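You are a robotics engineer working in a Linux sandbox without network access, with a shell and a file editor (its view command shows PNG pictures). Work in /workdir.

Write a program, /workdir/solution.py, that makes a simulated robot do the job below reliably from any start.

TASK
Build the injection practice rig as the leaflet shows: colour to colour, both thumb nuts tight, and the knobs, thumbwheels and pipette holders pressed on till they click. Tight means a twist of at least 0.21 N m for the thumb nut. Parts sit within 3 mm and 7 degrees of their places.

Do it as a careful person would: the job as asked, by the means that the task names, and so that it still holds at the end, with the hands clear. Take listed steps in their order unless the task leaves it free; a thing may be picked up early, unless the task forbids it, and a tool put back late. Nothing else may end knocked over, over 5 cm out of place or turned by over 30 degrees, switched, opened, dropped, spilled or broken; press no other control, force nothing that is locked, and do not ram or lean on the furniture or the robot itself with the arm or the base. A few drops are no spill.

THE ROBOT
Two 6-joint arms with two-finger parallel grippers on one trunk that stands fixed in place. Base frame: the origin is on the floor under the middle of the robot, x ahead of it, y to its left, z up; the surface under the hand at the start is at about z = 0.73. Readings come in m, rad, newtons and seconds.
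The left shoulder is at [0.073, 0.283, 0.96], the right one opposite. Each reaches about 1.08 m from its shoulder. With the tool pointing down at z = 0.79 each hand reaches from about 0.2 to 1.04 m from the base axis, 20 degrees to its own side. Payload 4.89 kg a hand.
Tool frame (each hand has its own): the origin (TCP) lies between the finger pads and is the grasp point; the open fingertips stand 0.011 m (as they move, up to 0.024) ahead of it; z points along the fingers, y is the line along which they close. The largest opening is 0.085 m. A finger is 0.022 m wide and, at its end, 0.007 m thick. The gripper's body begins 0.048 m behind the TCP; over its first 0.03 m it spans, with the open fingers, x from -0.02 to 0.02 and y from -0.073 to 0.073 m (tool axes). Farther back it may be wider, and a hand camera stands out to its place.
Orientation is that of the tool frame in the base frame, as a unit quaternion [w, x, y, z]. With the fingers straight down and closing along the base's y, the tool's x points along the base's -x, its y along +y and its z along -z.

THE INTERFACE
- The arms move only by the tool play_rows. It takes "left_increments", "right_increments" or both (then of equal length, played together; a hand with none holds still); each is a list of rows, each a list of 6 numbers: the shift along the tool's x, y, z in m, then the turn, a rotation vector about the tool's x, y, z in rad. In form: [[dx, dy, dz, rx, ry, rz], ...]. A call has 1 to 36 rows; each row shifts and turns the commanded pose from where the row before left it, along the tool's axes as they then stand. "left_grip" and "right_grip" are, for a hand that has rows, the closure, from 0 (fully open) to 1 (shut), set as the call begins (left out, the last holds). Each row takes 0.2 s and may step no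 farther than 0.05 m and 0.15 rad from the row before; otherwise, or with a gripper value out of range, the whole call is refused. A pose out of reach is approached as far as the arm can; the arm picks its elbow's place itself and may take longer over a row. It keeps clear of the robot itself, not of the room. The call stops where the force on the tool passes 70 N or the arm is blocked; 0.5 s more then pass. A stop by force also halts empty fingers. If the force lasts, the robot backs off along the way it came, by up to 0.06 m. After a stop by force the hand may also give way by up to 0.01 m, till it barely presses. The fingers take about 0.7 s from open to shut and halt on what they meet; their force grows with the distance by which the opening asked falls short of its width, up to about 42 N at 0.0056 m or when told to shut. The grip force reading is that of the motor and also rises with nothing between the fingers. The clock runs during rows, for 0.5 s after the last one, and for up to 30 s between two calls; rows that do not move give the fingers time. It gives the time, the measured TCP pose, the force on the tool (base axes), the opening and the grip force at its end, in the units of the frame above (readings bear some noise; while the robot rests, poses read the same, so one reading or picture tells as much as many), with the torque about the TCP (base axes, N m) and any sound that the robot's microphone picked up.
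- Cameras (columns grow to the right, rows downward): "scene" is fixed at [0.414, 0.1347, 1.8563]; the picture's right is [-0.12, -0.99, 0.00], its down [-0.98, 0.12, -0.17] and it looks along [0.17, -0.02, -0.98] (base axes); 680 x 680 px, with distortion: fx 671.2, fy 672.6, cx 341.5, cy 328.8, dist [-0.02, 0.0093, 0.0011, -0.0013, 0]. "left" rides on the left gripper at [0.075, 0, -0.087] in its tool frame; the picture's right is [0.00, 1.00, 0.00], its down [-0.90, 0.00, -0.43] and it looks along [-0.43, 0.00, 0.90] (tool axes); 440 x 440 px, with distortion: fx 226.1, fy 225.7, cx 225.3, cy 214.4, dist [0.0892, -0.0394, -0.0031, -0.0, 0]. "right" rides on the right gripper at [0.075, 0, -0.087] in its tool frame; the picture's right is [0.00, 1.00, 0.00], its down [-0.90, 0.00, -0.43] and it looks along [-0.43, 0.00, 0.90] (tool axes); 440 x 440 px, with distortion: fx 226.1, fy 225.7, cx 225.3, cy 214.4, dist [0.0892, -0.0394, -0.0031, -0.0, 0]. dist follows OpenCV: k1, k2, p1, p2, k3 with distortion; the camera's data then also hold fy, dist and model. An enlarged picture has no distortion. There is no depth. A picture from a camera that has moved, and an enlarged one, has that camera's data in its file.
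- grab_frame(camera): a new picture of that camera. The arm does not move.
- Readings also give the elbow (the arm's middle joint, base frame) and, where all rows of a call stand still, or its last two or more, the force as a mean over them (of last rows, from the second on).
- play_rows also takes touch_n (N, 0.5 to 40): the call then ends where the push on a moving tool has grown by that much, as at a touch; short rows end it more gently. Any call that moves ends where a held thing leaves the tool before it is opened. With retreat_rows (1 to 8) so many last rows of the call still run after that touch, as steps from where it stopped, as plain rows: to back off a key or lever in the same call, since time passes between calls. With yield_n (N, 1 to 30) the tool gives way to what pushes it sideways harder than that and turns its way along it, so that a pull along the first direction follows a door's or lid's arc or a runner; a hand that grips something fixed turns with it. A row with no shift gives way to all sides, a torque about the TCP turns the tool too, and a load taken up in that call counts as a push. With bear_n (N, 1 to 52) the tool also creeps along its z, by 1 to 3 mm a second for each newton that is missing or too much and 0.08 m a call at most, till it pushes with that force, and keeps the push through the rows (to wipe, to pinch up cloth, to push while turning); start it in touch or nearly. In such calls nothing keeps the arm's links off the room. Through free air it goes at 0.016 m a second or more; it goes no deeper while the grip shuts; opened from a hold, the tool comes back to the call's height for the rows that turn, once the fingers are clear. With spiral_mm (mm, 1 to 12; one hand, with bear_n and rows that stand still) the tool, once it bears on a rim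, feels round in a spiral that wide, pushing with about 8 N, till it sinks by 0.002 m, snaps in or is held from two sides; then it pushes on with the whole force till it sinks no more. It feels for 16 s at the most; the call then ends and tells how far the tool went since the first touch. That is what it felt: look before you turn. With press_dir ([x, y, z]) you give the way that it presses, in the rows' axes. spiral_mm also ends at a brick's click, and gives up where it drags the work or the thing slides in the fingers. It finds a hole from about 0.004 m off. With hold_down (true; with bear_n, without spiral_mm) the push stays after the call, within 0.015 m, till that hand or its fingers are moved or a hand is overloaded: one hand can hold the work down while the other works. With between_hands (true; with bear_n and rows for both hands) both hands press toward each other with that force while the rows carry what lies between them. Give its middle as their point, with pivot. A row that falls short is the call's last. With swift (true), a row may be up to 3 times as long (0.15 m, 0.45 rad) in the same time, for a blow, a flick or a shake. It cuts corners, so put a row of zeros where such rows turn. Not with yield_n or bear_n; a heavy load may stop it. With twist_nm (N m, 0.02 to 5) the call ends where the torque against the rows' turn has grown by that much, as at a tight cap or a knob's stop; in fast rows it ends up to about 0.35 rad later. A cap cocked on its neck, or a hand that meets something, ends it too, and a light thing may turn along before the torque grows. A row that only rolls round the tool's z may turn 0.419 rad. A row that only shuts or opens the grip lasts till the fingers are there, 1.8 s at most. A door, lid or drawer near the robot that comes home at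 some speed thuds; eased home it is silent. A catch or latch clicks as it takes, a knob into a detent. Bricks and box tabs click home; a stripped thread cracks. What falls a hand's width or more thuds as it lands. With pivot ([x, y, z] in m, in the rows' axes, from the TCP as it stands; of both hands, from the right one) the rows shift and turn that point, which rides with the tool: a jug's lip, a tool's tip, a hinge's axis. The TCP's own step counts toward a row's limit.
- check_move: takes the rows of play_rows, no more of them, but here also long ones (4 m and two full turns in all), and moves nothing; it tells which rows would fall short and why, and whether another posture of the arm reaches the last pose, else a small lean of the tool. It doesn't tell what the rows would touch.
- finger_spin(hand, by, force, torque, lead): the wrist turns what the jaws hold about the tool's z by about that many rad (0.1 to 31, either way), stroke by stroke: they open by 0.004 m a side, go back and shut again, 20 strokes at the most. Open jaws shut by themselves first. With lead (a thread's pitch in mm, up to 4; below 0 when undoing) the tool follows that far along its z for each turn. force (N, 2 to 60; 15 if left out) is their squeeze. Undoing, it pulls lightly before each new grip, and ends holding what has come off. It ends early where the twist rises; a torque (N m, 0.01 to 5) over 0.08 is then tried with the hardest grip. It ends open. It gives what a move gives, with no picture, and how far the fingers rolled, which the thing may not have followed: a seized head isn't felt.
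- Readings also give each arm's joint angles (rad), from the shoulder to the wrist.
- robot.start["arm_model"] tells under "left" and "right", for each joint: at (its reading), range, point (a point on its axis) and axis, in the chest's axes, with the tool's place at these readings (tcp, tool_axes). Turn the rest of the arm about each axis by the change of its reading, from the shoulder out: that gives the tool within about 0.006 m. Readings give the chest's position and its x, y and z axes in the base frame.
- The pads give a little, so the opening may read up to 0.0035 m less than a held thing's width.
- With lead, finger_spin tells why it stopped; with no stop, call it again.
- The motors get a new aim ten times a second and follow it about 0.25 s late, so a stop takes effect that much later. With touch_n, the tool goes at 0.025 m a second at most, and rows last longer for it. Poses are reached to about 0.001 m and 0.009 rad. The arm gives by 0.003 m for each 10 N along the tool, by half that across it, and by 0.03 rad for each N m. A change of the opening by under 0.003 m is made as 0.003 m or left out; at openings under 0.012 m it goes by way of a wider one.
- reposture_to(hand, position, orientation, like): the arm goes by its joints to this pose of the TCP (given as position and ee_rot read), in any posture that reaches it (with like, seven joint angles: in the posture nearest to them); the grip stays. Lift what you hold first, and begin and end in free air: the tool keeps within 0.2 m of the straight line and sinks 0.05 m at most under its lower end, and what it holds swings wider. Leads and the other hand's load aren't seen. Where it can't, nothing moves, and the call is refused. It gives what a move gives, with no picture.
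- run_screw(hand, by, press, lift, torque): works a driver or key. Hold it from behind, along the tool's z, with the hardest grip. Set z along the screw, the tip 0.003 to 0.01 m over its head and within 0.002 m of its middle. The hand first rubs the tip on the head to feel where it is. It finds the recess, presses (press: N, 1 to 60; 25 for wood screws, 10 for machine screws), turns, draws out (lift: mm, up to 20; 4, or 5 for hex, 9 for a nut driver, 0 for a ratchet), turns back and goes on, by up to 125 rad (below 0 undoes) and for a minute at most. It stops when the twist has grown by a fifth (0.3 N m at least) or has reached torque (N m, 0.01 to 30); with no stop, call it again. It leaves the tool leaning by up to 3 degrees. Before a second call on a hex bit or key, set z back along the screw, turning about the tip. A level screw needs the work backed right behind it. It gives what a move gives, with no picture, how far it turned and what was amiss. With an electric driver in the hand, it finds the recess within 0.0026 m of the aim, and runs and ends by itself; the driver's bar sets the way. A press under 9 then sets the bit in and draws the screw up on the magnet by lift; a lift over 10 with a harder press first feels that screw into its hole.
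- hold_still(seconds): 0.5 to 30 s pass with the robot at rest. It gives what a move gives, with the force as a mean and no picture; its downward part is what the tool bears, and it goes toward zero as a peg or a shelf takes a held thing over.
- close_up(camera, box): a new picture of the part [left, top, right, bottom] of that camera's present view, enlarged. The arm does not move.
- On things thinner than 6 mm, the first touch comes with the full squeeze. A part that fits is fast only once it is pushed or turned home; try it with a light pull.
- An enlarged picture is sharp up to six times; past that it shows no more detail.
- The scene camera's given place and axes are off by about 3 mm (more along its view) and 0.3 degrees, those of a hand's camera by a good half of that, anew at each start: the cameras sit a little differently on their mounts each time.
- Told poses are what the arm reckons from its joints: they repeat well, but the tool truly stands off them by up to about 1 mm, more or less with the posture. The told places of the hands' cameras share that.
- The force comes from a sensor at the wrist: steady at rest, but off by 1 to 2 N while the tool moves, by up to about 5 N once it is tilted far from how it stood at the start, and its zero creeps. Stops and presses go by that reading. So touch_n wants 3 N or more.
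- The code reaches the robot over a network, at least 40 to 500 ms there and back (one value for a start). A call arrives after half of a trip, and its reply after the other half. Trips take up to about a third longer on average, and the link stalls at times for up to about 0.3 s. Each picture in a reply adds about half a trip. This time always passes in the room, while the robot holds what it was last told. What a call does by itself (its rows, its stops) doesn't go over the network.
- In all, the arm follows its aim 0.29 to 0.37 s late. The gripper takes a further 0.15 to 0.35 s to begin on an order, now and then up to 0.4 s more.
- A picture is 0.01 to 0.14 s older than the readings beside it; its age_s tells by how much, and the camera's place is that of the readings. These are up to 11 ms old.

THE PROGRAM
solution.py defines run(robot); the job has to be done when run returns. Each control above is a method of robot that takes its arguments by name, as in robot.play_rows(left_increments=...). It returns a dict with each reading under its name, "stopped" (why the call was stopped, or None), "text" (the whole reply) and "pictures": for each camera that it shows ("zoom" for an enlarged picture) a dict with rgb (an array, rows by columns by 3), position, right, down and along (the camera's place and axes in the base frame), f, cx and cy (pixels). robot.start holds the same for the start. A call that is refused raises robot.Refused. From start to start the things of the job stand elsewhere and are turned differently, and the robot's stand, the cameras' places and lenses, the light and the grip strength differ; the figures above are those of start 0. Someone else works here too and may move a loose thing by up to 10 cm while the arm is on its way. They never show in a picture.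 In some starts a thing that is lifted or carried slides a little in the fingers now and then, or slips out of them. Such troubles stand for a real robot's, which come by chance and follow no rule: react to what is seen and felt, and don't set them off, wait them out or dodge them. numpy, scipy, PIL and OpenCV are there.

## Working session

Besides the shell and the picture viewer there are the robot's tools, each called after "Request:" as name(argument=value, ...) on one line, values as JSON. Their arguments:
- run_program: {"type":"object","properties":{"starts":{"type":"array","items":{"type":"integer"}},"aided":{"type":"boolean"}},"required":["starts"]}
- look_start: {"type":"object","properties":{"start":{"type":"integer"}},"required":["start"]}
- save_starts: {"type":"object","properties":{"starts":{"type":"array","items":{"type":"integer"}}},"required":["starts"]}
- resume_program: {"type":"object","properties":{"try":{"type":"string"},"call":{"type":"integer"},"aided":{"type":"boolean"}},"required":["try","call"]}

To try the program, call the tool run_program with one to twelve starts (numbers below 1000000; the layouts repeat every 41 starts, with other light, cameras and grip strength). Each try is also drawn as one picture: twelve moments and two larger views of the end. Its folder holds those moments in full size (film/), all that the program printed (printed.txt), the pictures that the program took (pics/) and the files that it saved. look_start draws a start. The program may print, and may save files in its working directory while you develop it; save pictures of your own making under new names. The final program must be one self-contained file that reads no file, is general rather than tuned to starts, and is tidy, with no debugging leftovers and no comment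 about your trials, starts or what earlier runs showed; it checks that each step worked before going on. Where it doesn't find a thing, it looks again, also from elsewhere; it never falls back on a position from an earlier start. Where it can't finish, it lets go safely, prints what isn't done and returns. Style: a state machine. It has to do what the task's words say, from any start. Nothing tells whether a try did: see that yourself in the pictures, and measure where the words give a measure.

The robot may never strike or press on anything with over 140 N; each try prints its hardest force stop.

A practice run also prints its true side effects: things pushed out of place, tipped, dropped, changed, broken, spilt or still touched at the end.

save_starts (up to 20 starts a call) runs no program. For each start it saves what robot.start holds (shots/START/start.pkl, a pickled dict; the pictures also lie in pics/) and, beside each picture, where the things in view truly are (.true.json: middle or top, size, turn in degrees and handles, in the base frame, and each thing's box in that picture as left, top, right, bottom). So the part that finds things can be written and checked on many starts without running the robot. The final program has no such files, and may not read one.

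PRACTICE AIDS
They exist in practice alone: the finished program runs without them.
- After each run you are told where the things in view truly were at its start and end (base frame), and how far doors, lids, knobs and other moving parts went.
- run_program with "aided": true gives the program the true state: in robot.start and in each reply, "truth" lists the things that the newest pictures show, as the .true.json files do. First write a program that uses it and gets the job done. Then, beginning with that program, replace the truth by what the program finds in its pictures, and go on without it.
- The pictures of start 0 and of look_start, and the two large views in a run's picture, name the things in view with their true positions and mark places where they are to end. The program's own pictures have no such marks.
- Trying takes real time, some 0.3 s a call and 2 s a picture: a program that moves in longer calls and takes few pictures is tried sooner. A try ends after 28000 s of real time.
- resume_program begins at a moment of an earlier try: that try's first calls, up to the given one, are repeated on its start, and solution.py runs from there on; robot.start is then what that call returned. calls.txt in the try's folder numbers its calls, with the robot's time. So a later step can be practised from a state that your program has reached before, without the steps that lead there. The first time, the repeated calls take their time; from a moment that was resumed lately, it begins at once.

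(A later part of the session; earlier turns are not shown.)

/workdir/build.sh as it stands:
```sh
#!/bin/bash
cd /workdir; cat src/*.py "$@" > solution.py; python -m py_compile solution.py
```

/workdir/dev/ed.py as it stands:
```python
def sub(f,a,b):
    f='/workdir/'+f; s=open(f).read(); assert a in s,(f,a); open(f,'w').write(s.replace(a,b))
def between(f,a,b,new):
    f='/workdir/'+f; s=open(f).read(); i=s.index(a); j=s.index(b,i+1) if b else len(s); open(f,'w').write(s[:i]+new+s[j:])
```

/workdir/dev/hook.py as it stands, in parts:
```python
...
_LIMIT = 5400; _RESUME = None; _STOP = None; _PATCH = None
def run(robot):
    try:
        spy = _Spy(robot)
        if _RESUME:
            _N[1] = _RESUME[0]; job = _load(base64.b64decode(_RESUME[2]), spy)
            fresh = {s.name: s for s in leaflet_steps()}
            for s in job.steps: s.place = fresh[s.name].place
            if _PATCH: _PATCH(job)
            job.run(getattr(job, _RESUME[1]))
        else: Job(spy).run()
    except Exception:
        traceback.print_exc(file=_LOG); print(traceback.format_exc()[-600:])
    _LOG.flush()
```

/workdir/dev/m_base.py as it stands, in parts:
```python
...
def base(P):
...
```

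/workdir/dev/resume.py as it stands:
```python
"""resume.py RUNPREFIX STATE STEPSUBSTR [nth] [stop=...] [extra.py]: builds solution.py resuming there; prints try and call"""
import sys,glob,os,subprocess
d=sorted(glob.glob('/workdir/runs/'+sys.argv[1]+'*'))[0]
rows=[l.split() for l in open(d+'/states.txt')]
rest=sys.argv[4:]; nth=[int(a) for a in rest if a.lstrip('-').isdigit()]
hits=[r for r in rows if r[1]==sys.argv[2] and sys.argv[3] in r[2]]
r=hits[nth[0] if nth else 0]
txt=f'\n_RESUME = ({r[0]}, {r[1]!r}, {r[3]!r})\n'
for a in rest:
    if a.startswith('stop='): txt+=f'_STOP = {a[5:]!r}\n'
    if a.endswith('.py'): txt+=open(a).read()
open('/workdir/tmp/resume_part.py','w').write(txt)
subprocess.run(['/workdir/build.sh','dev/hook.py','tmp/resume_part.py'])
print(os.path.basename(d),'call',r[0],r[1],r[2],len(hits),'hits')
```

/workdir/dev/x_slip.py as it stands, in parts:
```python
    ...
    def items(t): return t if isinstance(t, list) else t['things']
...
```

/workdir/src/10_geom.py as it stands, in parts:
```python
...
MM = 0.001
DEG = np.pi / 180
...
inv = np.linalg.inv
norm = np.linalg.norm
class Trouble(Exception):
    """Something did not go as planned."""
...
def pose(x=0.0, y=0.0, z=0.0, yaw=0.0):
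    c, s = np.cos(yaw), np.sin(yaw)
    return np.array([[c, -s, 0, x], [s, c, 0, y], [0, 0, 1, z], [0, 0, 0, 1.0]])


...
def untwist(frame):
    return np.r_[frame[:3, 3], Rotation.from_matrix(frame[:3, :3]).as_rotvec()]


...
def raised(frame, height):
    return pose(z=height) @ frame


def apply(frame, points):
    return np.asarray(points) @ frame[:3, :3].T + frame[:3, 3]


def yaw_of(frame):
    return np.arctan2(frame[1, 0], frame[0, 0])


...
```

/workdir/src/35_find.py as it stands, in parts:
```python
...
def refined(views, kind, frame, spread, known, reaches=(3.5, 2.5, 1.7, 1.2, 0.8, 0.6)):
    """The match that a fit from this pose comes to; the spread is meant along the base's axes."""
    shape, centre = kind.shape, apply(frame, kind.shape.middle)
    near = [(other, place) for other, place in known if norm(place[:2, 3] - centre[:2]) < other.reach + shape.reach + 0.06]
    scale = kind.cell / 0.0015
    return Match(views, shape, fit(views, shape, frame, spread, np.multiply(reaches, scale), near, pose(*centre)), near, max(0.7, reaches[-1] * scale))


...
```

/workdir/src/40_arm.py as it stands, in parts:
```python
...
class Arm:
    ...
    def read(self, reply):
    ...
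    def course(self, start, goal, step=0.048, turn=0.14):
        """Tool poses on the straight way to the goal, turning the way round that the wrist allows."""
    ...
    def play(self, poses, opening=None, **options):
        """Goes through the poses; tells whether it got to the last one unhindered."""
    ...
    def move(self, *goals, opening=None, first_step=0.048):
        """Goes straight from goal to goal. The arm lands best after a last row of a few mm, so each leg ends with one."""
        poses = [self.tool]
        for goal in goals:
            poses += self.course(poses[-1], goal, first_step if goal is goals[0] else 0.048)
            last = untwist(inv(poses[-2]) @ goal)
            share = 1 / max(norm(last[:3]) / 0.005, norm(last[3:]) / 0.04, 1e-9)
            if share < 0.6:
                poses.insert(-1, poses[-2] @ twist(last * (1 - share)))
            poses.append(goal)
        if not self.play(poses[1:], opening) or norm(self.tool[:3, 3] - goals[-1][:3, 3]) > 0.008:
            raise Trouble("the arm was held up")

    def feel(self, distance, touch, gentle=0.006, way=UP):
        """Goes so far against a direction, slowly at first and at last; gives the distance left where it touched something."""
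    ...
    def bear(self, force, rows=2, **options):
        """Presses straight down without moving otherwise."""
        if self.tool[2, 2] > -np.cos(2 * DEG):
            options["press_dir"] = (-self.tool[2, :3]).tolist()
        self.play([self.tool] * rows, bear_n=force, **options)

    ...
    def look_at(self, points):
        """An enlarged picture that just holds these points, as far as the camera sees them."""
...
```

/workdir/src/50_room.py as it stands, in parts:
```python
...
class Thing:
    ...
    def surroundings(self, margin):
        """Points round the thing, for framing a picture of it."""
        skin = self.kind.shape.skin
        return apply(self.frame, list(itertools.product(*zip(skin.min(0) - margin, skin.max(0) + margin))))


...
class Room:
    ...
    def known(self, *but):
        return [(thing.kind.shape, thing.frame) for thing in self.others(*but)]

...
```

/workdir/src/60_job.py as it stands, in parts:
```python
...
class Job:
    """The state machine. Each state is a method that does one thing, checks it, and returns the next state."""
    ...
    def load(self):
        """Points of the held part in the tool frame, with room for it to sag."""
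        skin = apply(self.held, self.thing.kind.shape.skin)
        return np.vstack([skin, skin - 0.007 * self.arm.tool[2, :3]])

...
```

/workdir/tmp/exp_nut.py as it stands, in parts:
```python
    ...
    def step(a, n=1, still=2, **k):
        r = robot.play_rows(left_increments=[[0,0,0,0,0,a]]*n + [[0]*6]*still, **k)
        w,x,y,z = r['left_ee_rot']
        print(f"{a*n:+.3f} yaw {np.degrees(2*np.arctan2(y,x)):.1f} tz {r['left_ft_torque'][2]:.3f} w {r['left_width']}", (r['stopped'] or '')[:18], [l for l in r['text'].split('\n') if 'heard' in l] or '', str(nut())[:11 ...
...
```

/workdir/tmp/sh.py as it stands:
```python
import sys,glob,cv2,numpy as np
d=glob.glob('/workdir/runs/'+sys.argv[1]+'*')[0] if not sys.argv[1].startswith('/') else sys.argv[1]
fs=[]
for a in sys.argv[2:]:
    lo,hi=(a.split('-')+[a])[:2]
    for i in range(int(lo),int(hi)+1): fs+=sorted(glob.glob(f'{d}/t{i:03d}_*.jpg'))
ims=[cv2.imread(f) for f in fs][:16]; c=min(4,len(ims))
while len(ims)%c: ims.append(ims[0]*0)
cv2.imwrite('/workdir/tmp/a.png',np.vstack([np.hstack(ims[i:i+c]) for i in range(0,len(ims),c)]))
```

```bash
cd /workdir; cut -c1-150 runs/022_start3/trace.txt | grep -v " base merit"
```

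```text
    1 plan thumb nut left w30 o44 ang [174.   0.] tcp [ 0. -0. 27.]
    2 approach merit 0.86/68
    3 gripped 29.2 left=-0.24
    4 in hand merit 0.86/59 shift [0.1 0.4 0.2 0.1 -0.4 0.0]
    6 lowered shift [0.4 0.0 -7.4 0.3 0.2 -0.0] shorts=[-0.1]
    7 stroke turned=2.89 z=5.09 torque=-0.01
    8 stroke turned=8.71 z=-2.71 torque=-0.01
    9 stroke turned=14.52 z=-1.51 torque=0.00
   10 stroke turned=20.32 z=-1.91 torque=-0.01
   11 stroke turned=26.13 z=-2.61 torque=0.00
   12 stroke turned=31.93 z=-3.21 torque=-0.03
      !! call 233: stopped in row 15 (left hand): the torque grew by the amount asked []
   13 stroke turned=37.65 z=-1.21 torque=-0.14
   14 tighten twists=[8.0 13.0 13.0 17.0 23.0 23.0 28.0 35.0 40.0]
   15 verify merit 0.92/68 shift [0.7 -1.1 0.1 -0.4 0.0 0.0]
== call 248 t=520 cpu=2 real=1123 thumb nut on the teal side
== call 248 t=520 cpu=2 real=1123 thumb nut on the red side
   16 plan thumb nut right w30 o44 ang [-100.    0.] tcp [ 0. -0. 27.]
   17 approach merit 0.90/68
   18 gripped 29.5 left=0.16
   19 in hand merit 0.78/59 shift [-0.3 0.3 -0.0 -0.1 -0.7 -0.0]
   21 lowered shift [-0.5 0.1 -7.7 0.1 -0.1 0.1] shorts=[0.2]
   22 stroke turned=2.77 z=5.23 torque=0.02
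   23 stroke turned=8.58 z=-0.57 torque=0.01
   24 stroke turned=14.39 z=-3.07 torque=0.02
   25 stroke turned=20.21 z=-1.17 torque=0.01
   26 stroke turned=26.03 z=-2.47 torque=0.02
   27 stroke turned=31.83 z=-0.77 torque=0.03
   28 stroke turned=37.63 z=-2.77 torque=0.09
      !! call 288: stopped in row 3 (right hand): the torque grew by the amount asked []
   29 stroke turned=37.87 z=-1.17 torque=-0.12
   30 tighten twists=[14.0 14.0 18.0 21.0 23.0 25.0 28.0 37.0 39.0]
   31 verify merit 0.91/68 shift [0.3 -0.9 0.0 -0.1 0.1 -0.0]
== call 303 t=652 cpu=3 real=1673 knob on the teal side
   32 plan knob left w24 o38 ang [-90. -25.] tcp [-0. -3. 30.] RELAY up [0. 0. 1.]
   33 approach merit 0.71/62
   34 gripped 23.9 left=-0.39
   35 set down left=1.40
   36 plan knob left w24 o38 ang [-0.  0.] tcp [-0.  0. 27.]
   37 approach merit 0.75/58
   38 gripped 23.9 left=0.85
   39 in hand merit 0.82/55 shift [0.6 0.2 -0.0 0.1 -2.0 0.0]
   41 support merit 0.93/118 shift [-0.0 -0.3 -0.0 -0.0 0.0 -0.4]
   42 lowered shift [-0.2 -0.1 -1.4 -0.0 0.1 0.1] shorts=[1.4]
      !! call 326: None ['heard: snap']
   43 TROUBLE why=the arm was held up
== call 330 t=720 cpu=8 real=1801 knob on the red side
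   44 plan knob left w24 o38 ang [-72.  10.] tcp [-0.  0. 29.]
   45 approach merit 0.79/55
   46 gripped 23.9 left=-0.19
   47 in hand merit 0.83/52 shift [-0.1 0.4 0.2 0.0 1.7 0.0]
   49 support merit 0.87/78 shift [0.2 0.5 0.0 0.0 -0.0 0.2]
   50 lowered shift [0.1 0.3 -1.8 -0.2 -0.0 0.1] shorts=[1.8]
   51 TROUBLE why=the arm was held up
      !! call 349: None ['heard: snap']
   52 pressed left=5.00 sank=0.33 force=[-11.8 6.1 49.3] clicked=True
   53 TROUBLE why=the arm was held up
== call 352 t=766 cpu=10 real=1912 teal pipette holder on the teal side
   54 plan teal pipette holder left w18 o32 ang [-91.  -6.] tcp [-0.  0. 27.]
   55 approach merit 0.88/121
   56 gripped 18.0 left=-0.08
   57 in hand merit 0.85/99 shift [-0.6 0.2 0.1 0.3 1.4 -0.2]
   59 support merit 0.55/20 shift [0.3 1.8 -0.0 -0.0 0.0 2.1]
   60 lowered shift [-0.2 0.6 -7.8 1.3 -0.1 0.2] shorts=[9.2 8.1 8.0 7.8]
   61 in hand merit 0.85/108 shift [0.3 0.3 0.1 -0.0 0.6 -0.1]
   63 support merit 0.60/22 shift [0.6 -1.1 0.0 0.0 -0.0 -1.8]
   64 lowered shift [0.3 -1.1 -6.2 -3.3 -1.9 -6.9] shorts=[8.8 7.7 6.5 6.3 6.1]
   65 set down left=2.90
   66 plan teal pipette holder left w18 o32 ang [-9. 22.] tcp [-0.  0. 27.]
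   67 approach merit 0.91/127
   68 gripped 18.0 left=0.18
   69 in hand merit 0.85/101 shift [0.1 0.1 0.1 0.4 0.6 0.0]
   71 support merit 0.63/37 shift [0.4 1.0 0.0 0.0 0.0 -0.2]
   72 lowered shift [0.6 -0.4 -8.4 -0.1 0.2 1.1] shorts=[10.1 8.4 8.6 8.4]
   73 in hand merit 0.85/111 shift [-0.2 0.4 0.1 -0.0 0.3 -0.1]
   75 support merit 0.61/25 shift [-0.5 -1.2 -0.0 0.0 0.0 -0.0]
   76 lowered shift [0.3 0.6 -6.4 1.6 -0.3 -0.8] shorts=[8.4 7.3 6.8 6.4]
   77 set down left=2.50
   78 plan teal pipette holder left w18 o32 ang [-11.  22.] tcp [-0.  0. 27.]
   79 approach merit 0.91/127
   80 gripped 18.0 left=-0.32
   81 in hand merit 0.87/111 shift [-0.1 0.8 0.1 0.3 0.7 -0.4]
   83 support merit 0.56/20 shift [-0.1 0.0 -0.0 -0.0 0.0 0.1]
   84 lowered shift [-0.1 -0.1 -7.5 -0.5 0.4 1.5] shorts=[8.6 7.5 7.1 7.5]
   85 in hand merit 0.86/111 shift [-0.5 -0.3 0.1 0.0 0.2 -0.1]
   87 support merit 0.59/27 shift [0.1 -0.1 0.0 0.0 0.0 -0.2]
   88 lowered shift [-0.0 0.3 -5.9 0.8 -0.3 0.0] shorts=[8.0 7.3 6.3 6.2 5.9]
   89 set down left=2.00
   90 plan teal pipette holder left w18 o32 ang [-10.  22.] tcp [-0.  0. 27.]
   91 approach merit 0.85/127
   92 gripped 18.0 left=-0.02
   93 in hand merit 0.86/111 shift [-0.1 0.5 0.1 -0.0 0.7 -0.2]
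   95 support merit 0.62/26 shift [0.1 -0.1 0.0 0.0 0.0 -0.1]
   96 lowered shift [0.2 0.9 -6.6 1.3 -0.5 -0.0] shorts=[8.5 7.0 6.5 6.6]
   97 in hand merit 0.86/110 shift [-0.2 -0.0 0.0 0.1 0.1 -0.1]
   99 support merit 0.61/23 shift [0.0 -0.1 -0.0 0.0 0.0 -0.2]
  100 lowered shift [0.2 0.2 -5.6 0.4 -0.4 0.3] shorts=[8.4 6.9 6.0 5.9 5.6]
  101 set down left=2.40
  102 plan teal pipette holder left w18 o32 ang [-10.  22.] tcp [-0.  0. 27.]
  103 approach merit 0.86/127
  104 gripped 18.0 left=-0.04
  105 in hand merit 0.84/109 shift [0.3 0.4 0.1 0.2 0.8 -0.6]
  107 support merit 0.54/21 shift [-0.1 0.1 0.0 0.0 -0.0 0.2]
  108 lowered shift [0.5 0.5 -7.0 1.2 -0.4 -0.5] shorts=[8.7 7.3 6.9 6.9]
  109 in hand merit 0.88/100 shift [-0.3 -0.2 0.1 0.1 0.2 0.0]
  111 support merit 0.61/24 shift [0.1 -0.2 -0.0 -0.0 0.0 -0.2]
  112 lowered shift [0.2 1.0 -6.6 1.5 -0.3 -0.3] shorts=[8.5 7.2 6.8 6.6]
  113 set down left=2.80
  114 plan teal pipette holder left w18 o32 ang [-10.  22.] tcp [-0.  0. 27.]
  115 approach merit 0.89/127
  116 gripped 18.0 left=-0.52
  117 in hand merit 0.89/100 shift [0.3 0.2 0.0 0.2 0.7 0.0]
  119 support merit 0.58/21 shift [0.0 0.1 0.0 0.0 -0.0 0.1]
  120 lowered shift [0.1 0.1 -6.3 1.2 -0.5 -1.6] shorts=[8.3 6.6 6.5 6.3]
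  121 in hand merit 0.89/101 shift [-0.3 -0.0 0.1 0.2 0.2 0.1]
  123 support merit 0.60/22 shift [0.0 -0.1 -0.0 -0.0 0.0 -0.1]
  124 lowered shift [0.6 -0.5 -5.7 0.5 -1.7 -2.6] shorts=[8.2 6.8 5.3 5.5 5.7]
  125 set down left=1.10
  126 plan teal pipette holder left w18 o32 ang [-10.  22.] tcp [-0.  0. 27.]
  127 approach merit 0.86/127
  128 gripped 18.0 left=0.68
  129 in hand merit 0.88/100 shift [-0.0 0.2 0.1 0.1 0.8 -0.2]
  131 support merit 0.58/26 shift [-0.1 0.1 0.0 0.0 -0.0 0.2]
  132 lowered shift [-0.1 0.4 -6.4 1.2 -0.1 -0.3] shorts=[8.4 7.0 6.7 6.4]
  133 in hand merit 0.87/111 shift [0.2 0.3 0.0 -0.0 0.3 -0.1]
  135 support merit 0.61/23 shift [0.1 -0.2 -0.0 -0.0 0.0 -0.3]
  136 lowered shift [0.0 0.7 -6.3 1.2 -0.2 -0.1] shorts=[8.3 6.9 6.3 6.3]
  137 set down left=1.40
  138 plan teal pipette holder left w18 o32 ang [-10.  22.] tcp [-0.  0. 27.]
  139 approach merit 0.91/127
  140 gripped 18.0 left=0.08
  141 in hand merit 0.86/111 shift [-0.4 0.5 0.1 0.1 0.7 -0.2]
  143 support merit 0.60/27 shift [-0.0 0.1 0.0 0.0 -0.0 0.4]
  144 lowered shift [-0.4 0.4 -6.4 1.0 0.2 0.2] shorts=[7.9 7.0 6.8 6.4]
  145 in hand merit 0.85/111 shift [-0.3 -0.0 0.1 0.0 0.3 -0.1]
  147 support merit 0.61/23 shift [0.1 -0.2 -0.0 -0.0 0.0 -0.3]
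  148 lowered shift [0.3 0.8 -6.1 1.7 -1.0 0.2] shorts=[8.0 7.0 6.4 6.1]
  149 set down left=2.00
  150 plan teal pipette holder left w18 o32 ang [-10.  22.] tcp [-0.  0. 27.]
  151 approach merit 0.87/127
  152 gripped 18.0 left=0.56
  153 in hand merit 0.86/111 shift [-0.3 0.4 0.1 0.1 0.7 -0.3]
  155 support merit 0.61/27 shift [-0.1 0.1 0.0 0.0 -0.0 0.3]
  156 lowered shift [0.4 0.8 -6.6 1.7 -0.7 -1.4] shorts=[8.7 7.5 7.0 6.6]
  157 in hand merit 0.84/111 shift [0.0 0.0 0.1 -0.0 0.4 -0.1]
  159 support merit 0.60/22 shift [0.0 -0.1 -0.0 -0.0 0.0 -0.2]
  160 lowered shift [0.6 0.6 -6.6 1.3 -0.8 -0.6] shorts=[8.6 7.4 6.8 6.6]
  161 set down left=3.30
  162 plan teal pipette holder left w18 o32 ang [-10.  22.] tcp [-0.  0. 27.]
  163 approach merit 0.90/127
  164 gripped 18.0 left=-0.04
  165 in hand merit 0.84/111 shift [0.0 0.4 0.1 -0.1 0.7 -0.2]
  167 support merit 0.57/25 shift [-0.1 0.1 0.0 0.0 -0.0 0.3]
  168 lowered shift [0.1 0.9 -6.9 1.4 0.0 0.4] shorts=[8.6 7.5 7.1 6.9]
  169 in hand merit 0.84/108 shift [-0.5 0.1 0.1 0.1 1.5 -0.1]
  171 support merit 0.63/29 shift [0.1 -0.2 -0.0 -0.0 0.0 -0.5]
  172 lowered shift [0.2 0.9 -6.6 1.4 -0.2 -0.2] shorts=[8.3 7.1 6.6 6.6]
TIME
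```

```bash
cd /workdir && awk '$1>=324 && $1<=330 || $1>=343 && $1<=368' runs/022_start3/moves.txt | sed 's/; the commanded pose is now the measured one//; s/stopped in row//' | cut -c1-260; grep -n -i -A14 "holder" runs/014_start4/trace.txt | cut -c1-190 | sed -n 1,60p
```

```text
324 left 3 {} [0.7445, 0.2845, 0.8228] [-0.023, 0.011, 1.0, 0.001] [0.6, 0.2, 0.2] 0.0239 708.5 None
325 left 11 {'touch_n': 3.5} [0.7443, 0.2847, 0.8112] [-0.023, 0.011, 1.0, 0.001] [-0.1, 0.1, 0.4] 0.0239 711.2  11 (left hand): the force on the tool changed by as much as was asked; the commanded pose now lies on the row's line, as far along as the tool got
326 left 4 {'bear_n': 20, 'press_dir': [-0.04599205916948067, -0.0014930280387467757, 0.9989406896110631]} [0.7438, 0.2848, 0.8096] [-0.021, 0.01, 1.0, 0.002] [-6.9, 1.0, 19.6] 0.0239 712.8 None
327 left 1 {'left_grip': 0.6295427901524033} [0.7438, 0.2849, 0.8096] [-0.021, 0.01, 1.0, 0.001] [0.6, 0.1, 0.2] 0.0317 715.0 None
328 left 5 {} [0.7449, 0.2848, 0.8514] [-0.021, 0.01, 1.0, 0.001] [0.4, -0.1, 0.0] 0.0317 716.8 None
329 left 1 {'left_grip': 0.5580304806565064} [0.7449, 0.2848, 0.8514] [-0.021, 0.01, 1.0, 0.001] [0.6, -0.2, -0.1] 0.0376 718.2 None
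330 left 5 {} [0.7447, 0.2847, 0.8913] [-0.021, 0.01, 1.0, 0.001] [1.0, -0.5, -0.6] 0.0376 720.0 None
343 left 5 {} [0.7395, 0.0051, 0.8512] [-0.078, 0.005, 0.997, 0.003] [0.8, -0.4, 0.0] 0.0317 748.5 None
344 left 1 {'left_grip': 0.5580304806565064} [0.7395, 0.0051, 0.8512] [-0.078, 0.005, 0.997, 0.003] [1.1, -0.4, -0.2] 0.0376 749.9 None
345 left 5 {} [0.7395, 0.0052, 0.8914] [-0.077, 0.005, 0.997, 0.003] [1.1, -0.3, 0.2] 0.0376 751.7 None
346 left 5 {} [0.7399, 0.0047, 0.8539] [-0.001, 0.132, 0.991, -0.002] [0.2, 0.4, 0.2] 0.0376 754.2 None
347 left 1 {'left_grip': 1.0} [0.74, 0.0048, 0.854] [-0.001, 0.132, 0.991, -0.002] [0.2, 1.0, 0.2] 0.0 756.0 None
348 left 14 {'touch_n': 5} [0.7403, 0.0045, 0.825] [-0.001, 0.132, 0.991, -0.002] [0.6, 0.3, 0.7] 0.0 759.4  14 (left hand): the force on the tool changed by as much as was asked; the commanded pose now lies on the row's line, as far along as the tool got
349 left 6 {'bear_n': 50} [0.74, 0.0048, 0.8235] [0.001, 0.132, 0.991, -0.001] [-11.8, 6.1, 49.3] 0.0 761.3 None
350 left 5 {} [0.7397, 0.0044, 0.8478] [-0.002, 0.137, 0.991, -0.001] [0.6, 0.6, -0.9] 0.0 763.1 None
351 left 1 {'left_grip': 0.5592028135990621} [0.7397, 0.0044, 0.8478] [-0.002, 0.137, 0.991, -0.001] [0.5, 0.2, -0.6] 0.038 764.7 None
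352 left 5 {} [0.7404, 0.005, 0.8875] [-0.002, 0.137, 0.991, -0.001] [0.5, -0.3, -1.4] 0.038 766.4 None
353 left 16 {'left_grip': 0.6248534583821805} [0.9052, 0.2923, 0.8659] [0.037, -0.7, 0.712, 0.038] [0.3, -0.7, -0.2] 0.032 770.5 None
355 left 3 {} [0.9056, 0.293, 0.8365] [0.038, -0.696, 0.715, 0.043] [0.1, 0.5, 0.0] 0.032 772.3 None
356 left 11 {'touch_n': 6} [0.9056, 0.2932, 0.8167] [0.038, -0.696, 0.715, 0.043] [0.1, -0.3, 0.2] 0.032 775.3 None
357 left 1 {'left_grip': 1.0} [0.9057, 0.2933, 0.8168] [0.038, -0.696, 0.715, 0.043] [0.4, -0.6, 0.5] 0.018 776.6 None
358 left 12 {} [0.7779, 0.2307, 0.8713] [0.001, -0.703, 0.711, 0.0] [0.6, -0.2, -0.7] 0.018 779.9 None
361 left 3 {} [0.7786, 0.2304, 0.8508] [-0.008, 0.714, -0.7, -0.011] [0.6, 0.2, 0.1] 0.018 781.8 None
362 left 11 {'touch_n': 3.5} [0.7791, 0.2305, 0.8479] [-0.008, 0.714, -0.7, -0.011] [0.4, -0.5, 0.1] 0.018 783.4  5 (left hand): the force on the tool changed by as much as was asked; the commanded pose now lies on the row's line, as far along as the tool got
363 left 2 {'bear_n': 8, 'spiral_mm': 2.5} [0.7783, 0.231, 0.8468] [-0.011, 0.716, -0.698, -0.004] [1.5, 0.2, 0.7] 0.018 789.4  2 (left hand): it sank and bears again, or is held from two sides
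364 left 2 {'bear_n': 8, 'spiral_mm': 2.5} [0.7789, 0.2315, 0.8467] [-0.007, 0.708, -0.706, -0.006] [-0.3, -0.7, 0.8] 0.018 795.9  2 (left hand): it sank and bears again, or is held from two sides
365 left 2 {'bear_n': 8, 'spiral_mm': 2.5} [0.778, 0.2304, 0.8465] [-0.017, 0.712, -0.701, -0.005] [1.3, 0.6, 0.5] 0.018 803.9  2 (left hand): it sank and bears again, or is held from two sides
366 left 5 {} [0.778, 0.2305, 0.8718] [-0.017, 0.712, -0.701, -0.006] [0.3, -0.6, -1.7] 0.018 805.7 None
367 left 2 {} [0.7785, 0.2305, 0.8718] [-0.007, 0.713, -0.701, -0.014] [0.3, 0.1, -0.9] 0.018 806.9 None
153:== call 287 t=876 cpu=44 real=2696 teal pipette holder on the teal side
154-  127 approach merit 0.84
155-  128 gripped left width 17.9 of 18 angles [96.56 4.29] force [ 0.9  0.5 -0.6]
156-  129 in hand merit 0.81 shift [-0.71 0.00 0.76 0.14 0.52 -0.34]
157-  130 base merit 0.94 shift [0.23 0.16 -0.87 0.04 -0.01 -0.13]
158-  131 support merit 0.87 shift [0.16 -0.32 -0.05 0.03 0.07 -0.20]
159-  132 above shift [0.17 0.87 0.11 0.06 0.43 0.29]
160-  133 lowered shift [-0.10 0.96 -6.39 0.06 0.43 0.29] touched=True short=6.39 force=[2.40 -0.20 0.20]
161-  134 pressed force=[-3.20 -0.40 19.10] sank=0.10 text=5, -0.0002, 1.0]]
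162-  135 pressed force=[-5.50 -3.00 35.30] sank=0.60 text=9, -0.0004, 1.0]]
163-      !! call 301 play_rows: None ['heard: snap']
164-  136 pressed force=[-11.40 -2.80 48.90] sank=8.70 text=3, -0.0005, 1.0]] | heard: snap
165-  137 verify merit 0.87 shift [0.27 0.00 0.23 -0.51 0.86 -0.19]
166:== call 304 t=904 cpu=45 real=2799 red pipette holder on the red side
167-  138 approach merit 0.78
168-  139 gripped left width 17.9 of 18 angles [97.30 -3.66] force [1.9 0.5 0.2]
169-  140 in hand merit 0.84 shift [0.07 -0.31 -0.49 -0.06 0.82 -0.08]
170-  141 base merit 0.96 shift [-0.03 0.15 0.22 0.02 -0.03 -0.13]
171-  142 support merit 0.86 shift [-0.62 0.09 -0.00 -0.02 -0.02 0.16]
172-  143 above shift [0.22 -0.42 -0.11 -0.18 0.00 0.08]
173-  144 lowered shift [-0.28 -0.26 -5.70 -0.18 0.00 0.08] touched=True short=5.71 force=[1.30 -0.40 -0.30]
174-      !! call 316 play_rows: None ['heard: snap']
175-  145 pressed force=[-1.70 -0.70 14.70] sank=6.50 text=4, -0.0001, 1.0]] | heard: snap
176-  146 pressed force=[-6.20 1.40 34.40] sank=6.60 text=9, -0.0001, 1.0]]
177-  147 pressed force=[-10.00 3.20 48.70] sank=8.40 text=3, -0.0001, 1.0]]
178-  148 verify merit 0.83 shift [-0.87 -0.77 -0.66 0.91 -0.22 -0.40]
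179-== call 321 t=929 cpu=45 real=2884 teal barrel on the teal side
180-  149 approach merit 0.88 0.12
```

```bash
cd /workdir && python tmp/sh.py 022_start3 55 57 59 67 69 71 && echo ok
```

```text
ok
```

View /workdir/tmp/a.png

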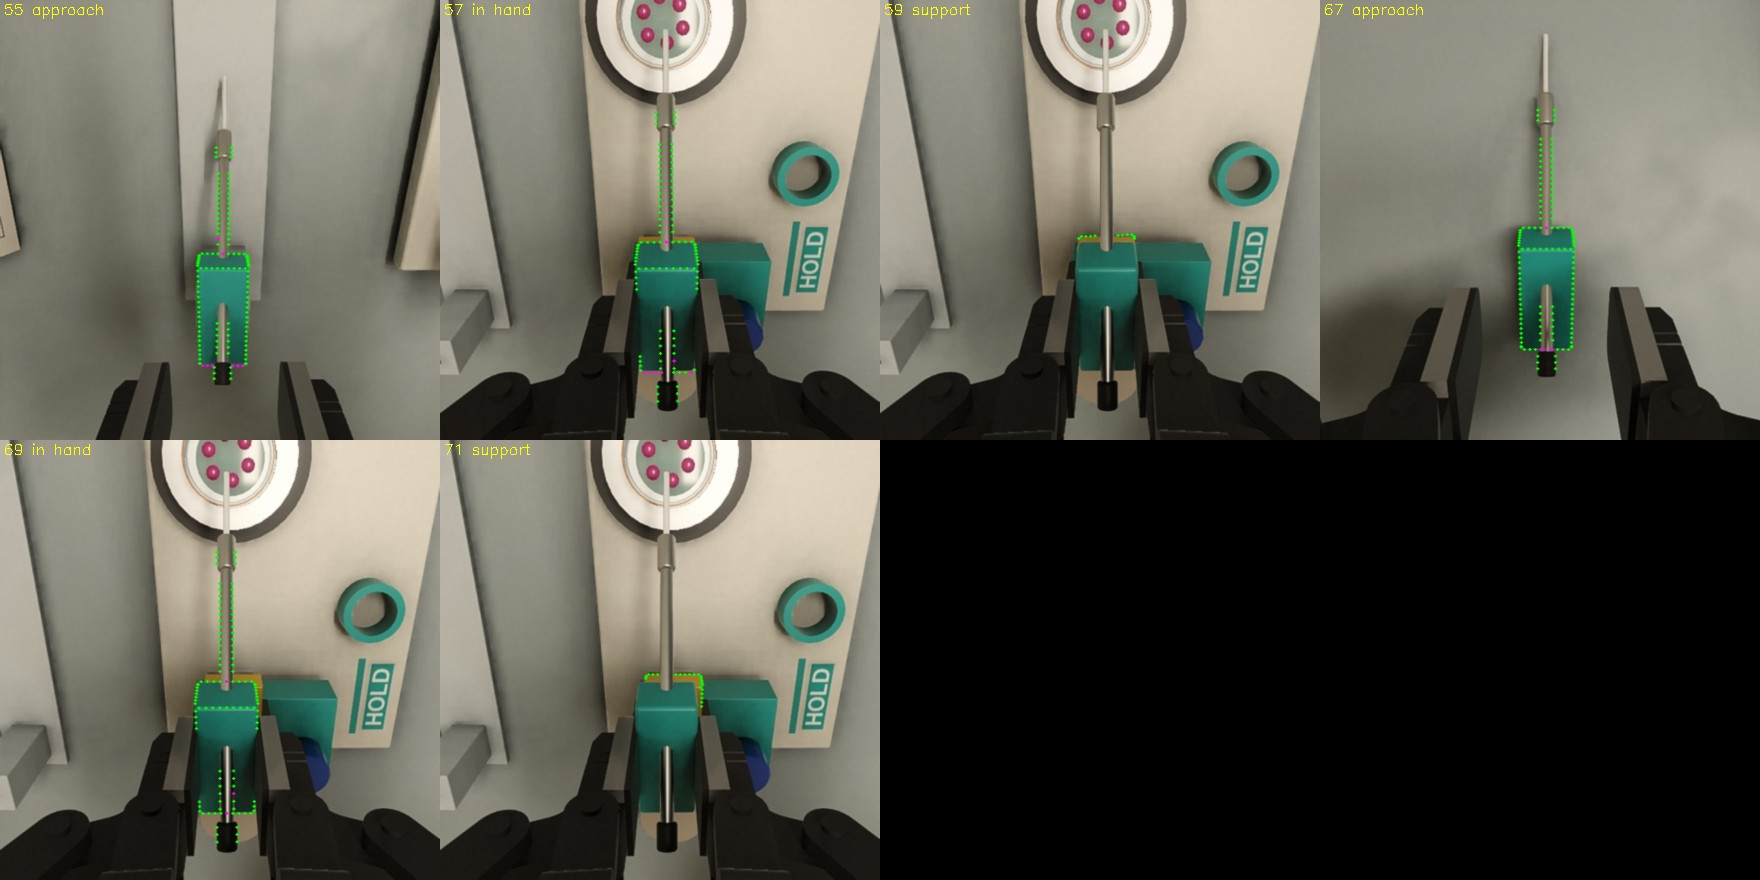

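```bash
cd /workdir && python - <<'EOF'
exec(open('dev/ed.py').read())
sub('src/40_arm.py','''        if not self.play(poses[1:], opening) or norm(self.tool[:3, 3] - goals[-1][:3, 3]) > 0.008:
            raise Trouble("the arm was held up")
''','''        if self.play(poses[1:], opening) and norm((self.tool - goal)[:3, 3]) > 0.003:
            self.play([*self.course(self.tool, goal, 0.02), goal])
        if self.stopped or norm((self.tool - goal)[:3, 3]) > 0.008:
            raise Trouble("the arm was held up")
''')
EOF
cat > tmp/exp_h.py <<'EOF'
_LIMIT = 900
def _ins(self):
    arm, kind = self.arm, self.step.kind
    seat = self.base.frame @ self.step.support.place @ self.step.place
    tool = pose(*seat[:3, 3], yaw_of(seat) + self.turn) @ inv(self.held)
    arm.move(raised(tool, 0.033) @ pose(-0.035))
    self.thing.frame = arm.tool @ self.held
    under = self.step.support.thing; under.frame = self.seat(self.step.support)
    views = [arm.look_at(under.surroundings(0.004))]
    m = refined(views, under.kind, under.frame, (1, 1, 0.01, 0.01, 0.01, 1.5), self.room.known(under), (1.7, 1.2, 0.7, 0.5))
    self.trace('support', views=views, shape=under.kind.shape, blockers=self.room.known(under), found=[m], shift=untwist(inv(under.frame) @ m.frame))
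    print('peg in tool', np.round(apply(inv(tool) @ m.frame, [-0.023, 0, 0.02]) * 1000, 1), 'hole', np.round(apply(self.held, [-0.01, 0, 0]) * 1000, 1))
    arm.move(raised(tool, 0.033))
    res = []
    for dx, dy in [(0, 0), (0, -3), (0, -1.5), (0, 1.5), (0, 3), (-3, 0), (-1.5, 0), (1.5, 0), (3, 0), (1.5, 1.5), (-1.5, 1.5), (-1.5, -1.5), (1.5, -1.5)]:
        arm.move(raised(tool, kind.depth + 0.005) @ pose(dx * MM, dy * MM))
        arm.feel(0.012, 3.5, 0.022)
        e = untwist(inv(tool) @ arm.tool) / np.repeat([MM, DEG], 3); res.append(e)
        print(dx, dy, np.round(e, 1), arm.force)
        arm.move(raised(arm.tool, 0.008))
    e = max(res, key=lambda e: e[2])
    arm.move(raised(tool, kind.depth + 0.005) @ pose(e[0] * MM, e[1] * MM))
    arm.feel(0.012, 3.5, 0.022)
    for f in (5, 10, 15, 20, 25):
        arm.bear(f, 4)
        print(f, np.round(untwist(inv(tool) @ arm.tool) / np.repeat([MM, DEG], 3), 1), arm.force, arm.clicked)
Job.insert = _ins
EOF
python dev/resume.py 022_start3 plan teal_pipette tmp/exp_h.py
```

```text
022_start3 call 352 plan teal_pipette_holder_on_the_teal_side 10 hits
```

Request:
resume_program(try="022_start3", call=352, aided=true)

```text
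start 3: the program ran to its end; ended at 766 s after 0 calls; force stops 0; side effects: none; picture: runs/023_start3/film.png
truly, at the start (base frame, m): injection rig base middle [0.748, 0.143, 0.776], turned -91.0 degrees; riser block middle [0.724, 0.38, 0.737], turned -168.0 degrees; teal coarse drive middle [1.055, 0.401, 0.745], turned 66.0 degrees; fine drive middle [0.823, 0.362, 0.739], turned 69.0 degrees; gold holder arm middle [0.582, 0.305, 0.74], turned -52.0 degrees; teal injector barrel middle [0.859, 0.443, 0.757], turned 53.0 degrees; riser block middle [0.622, 0.104, 0.737], turned -102.0 degrees; red coarse drive middle [0.686, -0.088, 0.745], turned -12.0 degrees; fine drive middle [0.879, -0.159, 0.739], turned -85.0 degrees; gold holder arm middle [0.72, -0.197, 0.74], turned -85.0 degrees; red injector barrel middle [0.759, -0.05, 0.757], turned 74.0 degrees; round stage insert middle [0.763, 0.488, 0.737], turned -30.0 degrees; practice dish middle [0.807, -0.112, 0.736], turned -58.0 degrees; thumb nut middle [0.608, 0.173, 0.738], turned -174.0 degrees; blue drive knob middle [0.671, 0.523, 0.739], turned -157.0 degrees; black injector thumbwheel middle [0.842, 0.516, 0.738], turned 167.0 degrees
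truly, at the end (base frame, m): injection rig base middle [0.748, 0.144, 0.776], turned -91.0 degrees; riser block middle [0.78, 0.273, 0.753], turned -91.0 degrees; teal coarse drive middle [0.762, 0.275, 0.775], turned -91.0 degrees; fine drive middle [0.78, 0.273, 0.791], turned -91.0 degrees; gold holder arm middle [0.78, 0.263, 0.81], turned -91.0 degrees; teal injector barrel middle [0.859, 0.443, 0.757], turned 53.0 degrees; red coarse drive middle [0.759, 0.012, 0.775], turned -91.0 degrees; fine drive middle [0.775, 0.013, 0.791], turned 89.0 degrees; gold holder arm middle [0.776, 0.024, 0.81], turned 89.0 degrees; red injector barrel middle [0.759, -0.05, 0.757], turned 74.0 degrees; round stage insert middle [0.778, 0.143, 0.756], turned -108.0 degrees; practice dish middle [0.779, 0.143, 0.765], turned -81.0 degrees; thumb nut middle [0.78, 0.283, 0.82], turned 176.0 degrees; blue drive knob middle [0.744, 0.284, 0.791], turned 21.0 degrees; black injector thumbwheel middle [0.842, 0.516, 0.738], turned 167.0 degrees; teal pipette holder middle [0.905, 0.265, 0.783], turned -92.0 degrees
```

```bash
cd /workdir; tail -20 runs/023_start3/trace.txt; cat runs/023_start3/printed.txt; ls tmp/halt
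```

```text
TIMEls: cannot access 'tmp/halt': No such file or directory
```

```bash
cd /workdir && python - <<'EOF'
exec(open('dev/ed.py').read())
sub('dev/hook.py','''def run(robot):
    try:
''','''def run(robot):
    global _T0
    robot.start['t']; _T0 = time.time()
    try:
''')
EOF
python dev/resume.py 022_start3 plan teal_pipette tmp/exp_h.py
```

```text
022_start3 call 352 plan teal_pipette_holder_on_the_teal_side 10 hits
```

Request:
resume_program(try="022_start3", call=352, aided=true)

```text
start 3: the program ran to its end; ended at 845 s after 57 calls; force stops 0; side effects: icsi holder1 is still touched; picture: runs/024_start3/film.png
truly, at the start (base frame, m): injection rig base middle [0.748, 0.143, 0.776], turned -91.0 degrees; riser block middle [0.724, 0.38, 0.737], turned -168.0 degrees; teal coarse drive middle [1.055, 0.401, 0.745], turned 66.0 degrees; fine drive middle [0.823, 0.362, 0.739], turned 69.0 degrees; gold holder arm middle [0.582, 0.305, 0.74], turned -52.0 degrees; teal injector barrel middle [0.859, 0.443, 0.757], turned 53.0 degrees; riser block middle [0.622, 0.104, 0.737], turned -102.0 degrees; red coarse drive middle [0.686, -0.088, 0.745], turned -12.0 degrees; fine drive middle [0.879, -0.159, 0.739], turned -85.0 degrees; gold holder arm middle [0.72, -0.197, 0.74], turned -85.0 degrees; red injector barrel middle [0.759, -0.05, 0.757], turned 74.0 degrees; round stage insert middle [0.763, 0.488, 0.737], turned -30.0 degrees; practice dish middle [0.807, -0.112, 0.736], turned -58.0 degrees; thumb nut middle [0.608, 0.173, 0.738], turned -174.0 degrees; blue drive knob middle [0.671, 0.523, 0.739], turned -157.0 degrees; black injector thumbwheel middle [0.842, 0.516, 0.738], turned 167.0 degrees
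truly, at the end (base frame, m): injection rig base middle [0.748, 0.144, 0.776], turned -91.0 degrees; riser block middle [0.78, 0.273, 0.753], turned -91.0 degrees; teal coarse drive middle [0.762, 0.275, 0.775], turned -91.0 degrees; fine drive middle [0.78, 0.273, 0.791], turned -91.0 degrees; gold holder arm middle [0.78, 0.263, 0.81], turned -91.0 degrees; teal injector barrel middle [0.859, 0.443, 0.757], turned 53.0 degrees; red coarse drive middle [0.759, 0.012, 0.775], turned -91.0 degrees; fine drive middle [0.775, 0.013, 0.791], turned 89.0 degrees; gold holder arm middle [0.776, 0.024, 0.81], turned 89.0 degrees; red injector barrel middle [0.759, -0.05, 0.757], turned 74.0 degrees; round stage insert middle [0.778, 0.143, 0.756], turned -108.0 degrees; practice dish middle [0.779, 0.143, 0.765], turned -81.0 degrees; thumb nut middle [0.78, 0.283, 0.82], turned 176.0 degrees; blue drive knob middle [0.744, 0.284, 0.791], turned 21.0 degrees; black injector thumbwheel middle [0.842, 0.516, 0.738], turned 167.0 degrees; teal pipette holder middle [0.778, 0.2, 0.809], turned -91.0 degrees
peg in tool [-10.9   1.2  19.5] hole [-10.2   0.6  27.5]
0 0 [-0.8 -0.  -9.6 -0.4 -0.2  0.1] [0.8 0.  1.1]
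0 -3 [ -0.2  -2.4 -10.4   0.1   0.1   0.1] [-0.2 -0.6  1.1]
0 -1.5 [ -0.1  -1.7 -10.4   0.1   0.1   0.1] [ 0.7 -0.9  0.7]
0 1.5 [-0.6  1.4 -9.9  0.2  0.1  0.1] [0.1 0.6 0.4]
0 3 [ -0.3   2.9 -10.5   0.1   0.1   0.1] [-0.1 -0.3  1.1]
-3 0 [ -3.7   0.4 -10.1  -0.2  -0.2   0. ] [ 0.7 -0.5  0.8]
-1.5 0 [-1.3 -0.3 -9.8  0.2  0.1  0.1] [ 0.4 -0.2  0.6]
1.5 0 [  0.9   0.2 -10.7   0.3  -0.2  -0.4] [ 0.9 -0.4  0.6]
3 0 [  2.9  -0.4 -10.8  -0.    0.1   0.1] [0.3 0.7 1.3]
1.5 1.5 [  1.3   1.3 -10.7  -0.    0.1   0.1] [ 0.1 -0.4  0.5]
-1.5 1.5 [-1.5  1.2 -9.5  0.5 -0.2  0.1] [ 0.8 -0.7 -0.1]
-1.5 -1.5 [ -1.6  -2.1 -10.7  -0.    0.1   0.1] [0.8 0.1 1. ]
1.5 -1.5 [  1.1  -1.4 -10.7  -0.    0.1   0.1] [ 1.3 -0.1  1.2]
5 [-1.5  1.5 -9.5 -0.4 -0.2 -0.4] [-0.2 -0.4  4.5] False
10 [-1.4  1.1 -8.8 -0.2 -0.3 -0.4] [-0.7  0.5  9.2] False
15 [-1.4  0.6 -7.8 -0.1 -0.3 -0.5] [-0.4 -0.9 14.1] False
20 [-1.1  0.6 -6.5  0.1 -0.5 -0.4] [-2.2 -1.2 19.3] False
25 [-0.6  0.4 -2.2  0.  -0.6 -0.6] [-1.2 -0.6 18.6] True
```

```bash
cd /workdir && cat dev/core.py | head -60; python - <<'EOF'
import json,glob
for s in range(0,10):
    for f in glob.glob(f'shots/{s}/pics/*scene*.true.json'):
        t=json.load(open(f)); t=t['things'] if isinstance(t,dict) else t
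        for q in t:
            if 'pipette' in q['name'] or 'rack' in q['name']: print(s,{k:v for k,v in q.items() if k!='box'})
EOF
ls runs/024_start3/pics | head -20; cat runs/024_start3/trace.txt; grep -h -A1 "survey" runs/01[5-8]*/trace.txt | grep -v survey | grep "\["
```

```text
import sys,pickle,glob,time
for _f in sorted(glob.glob('/workdir/src/*.py')):
    if _f.split('/')[-1][:2] <= globals().get('UPTO','45'): exec(compile(open(_f).read(),_f,'exec'))
def overlay(view,items,size=660,blockers=()):
    im=cv2.resize(np.clip(view.image,0,255).astype(np.uint8)[:,:,::-1],(size,size),interpolation=cv2.INTER_CUBIC); k=size/view.size
    for shape,frame in items:
        s=view.edges(shape,frame,0.0006,blockers)
        if s:
            for p,c in zip(view.project(s[0])[0],s[3]):
                q=(p+0.5)*k-0.5
                cv2.circle(im,tuple((q*16).astype(int).tolist()),16,(0,255,0) if c>0.4 else (255,0,255),-1,cv2.LINE_AA,4)
    return im
def sheet(ims,cols,name='/workdir/tmp/a.png'):
    ims=list(ims)
    while len(ims)%cols: ims.append(ims[0]*0)
    cv2.imwrite(name,np.vstack([np.hstack(ims[i:i+cols]) for i in range(0,len(ims),cols)]))
def undist(p):
    K=np.array([[p['f'],0,p['cx']],[0,p['fy'],p['cy']],[0,0,1]]); K2=K.copy();K2[1,1]=K[0,0]
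    q=dict(p); q['rgb']=cv2.undistort(p['rgb'],K,np.array(p['dist'],float),None,K2); return q
def toolof(s,h):
    w,x,y,z=s[h+'_ee_rot']; T=pose(*s[h+'_position']); T[:3,:3]=Rotation.from_quat([x,y,z,w]).as_matrix(); return T
def truth_of(n):
    import json
    out={}
    for f in glob.glob(f'/workdir/shots/{n}/pics/*.true.json'):
        j=json.load(open(f)); j=j if isinstance(j,list) else j.get('things',j)
        for t in j: out[(t['name'],tuple(t['centre']))]=t
    return sorted(out.values(),key=lambda t:t['name']!='injection rig base')
409_zoom.json
409_zoom.png
414_zoom.json
414_zoom.png
415_zoom.json
415_zoom.png
417_zoom.json
417_zoom.png
    1 plan teal pipette holder left w18 o32 ang [-91.  -6.] tcp [-0.  0. 27.]
    2 approach merit 0.87/121
    3 gripped 18.0 left=-0.18
    4 in hand merit 0.78/110 shift [-0.8 0.7 -0.0 0.4 0.9 -0.6]
    5 base merit 0.97/482 shift [0.4 0.3 -0.3 0.0 0.0 -0.1]
    6 support merit 0.57/25 shift [0.5 1.5 -0.0 -0.0 0.0 1.7]
    7 support merit 0.88/57 shift [0.5 0.3 0.0 0.0 -0.0 -0.5]
      !! call 409: None ['heard: snap']
      [94.9 1.2 59.5 9.8 0.2 -179.1] [-95.5 0.7 58.6 0.2 4.3 0.2] missing=[]
```

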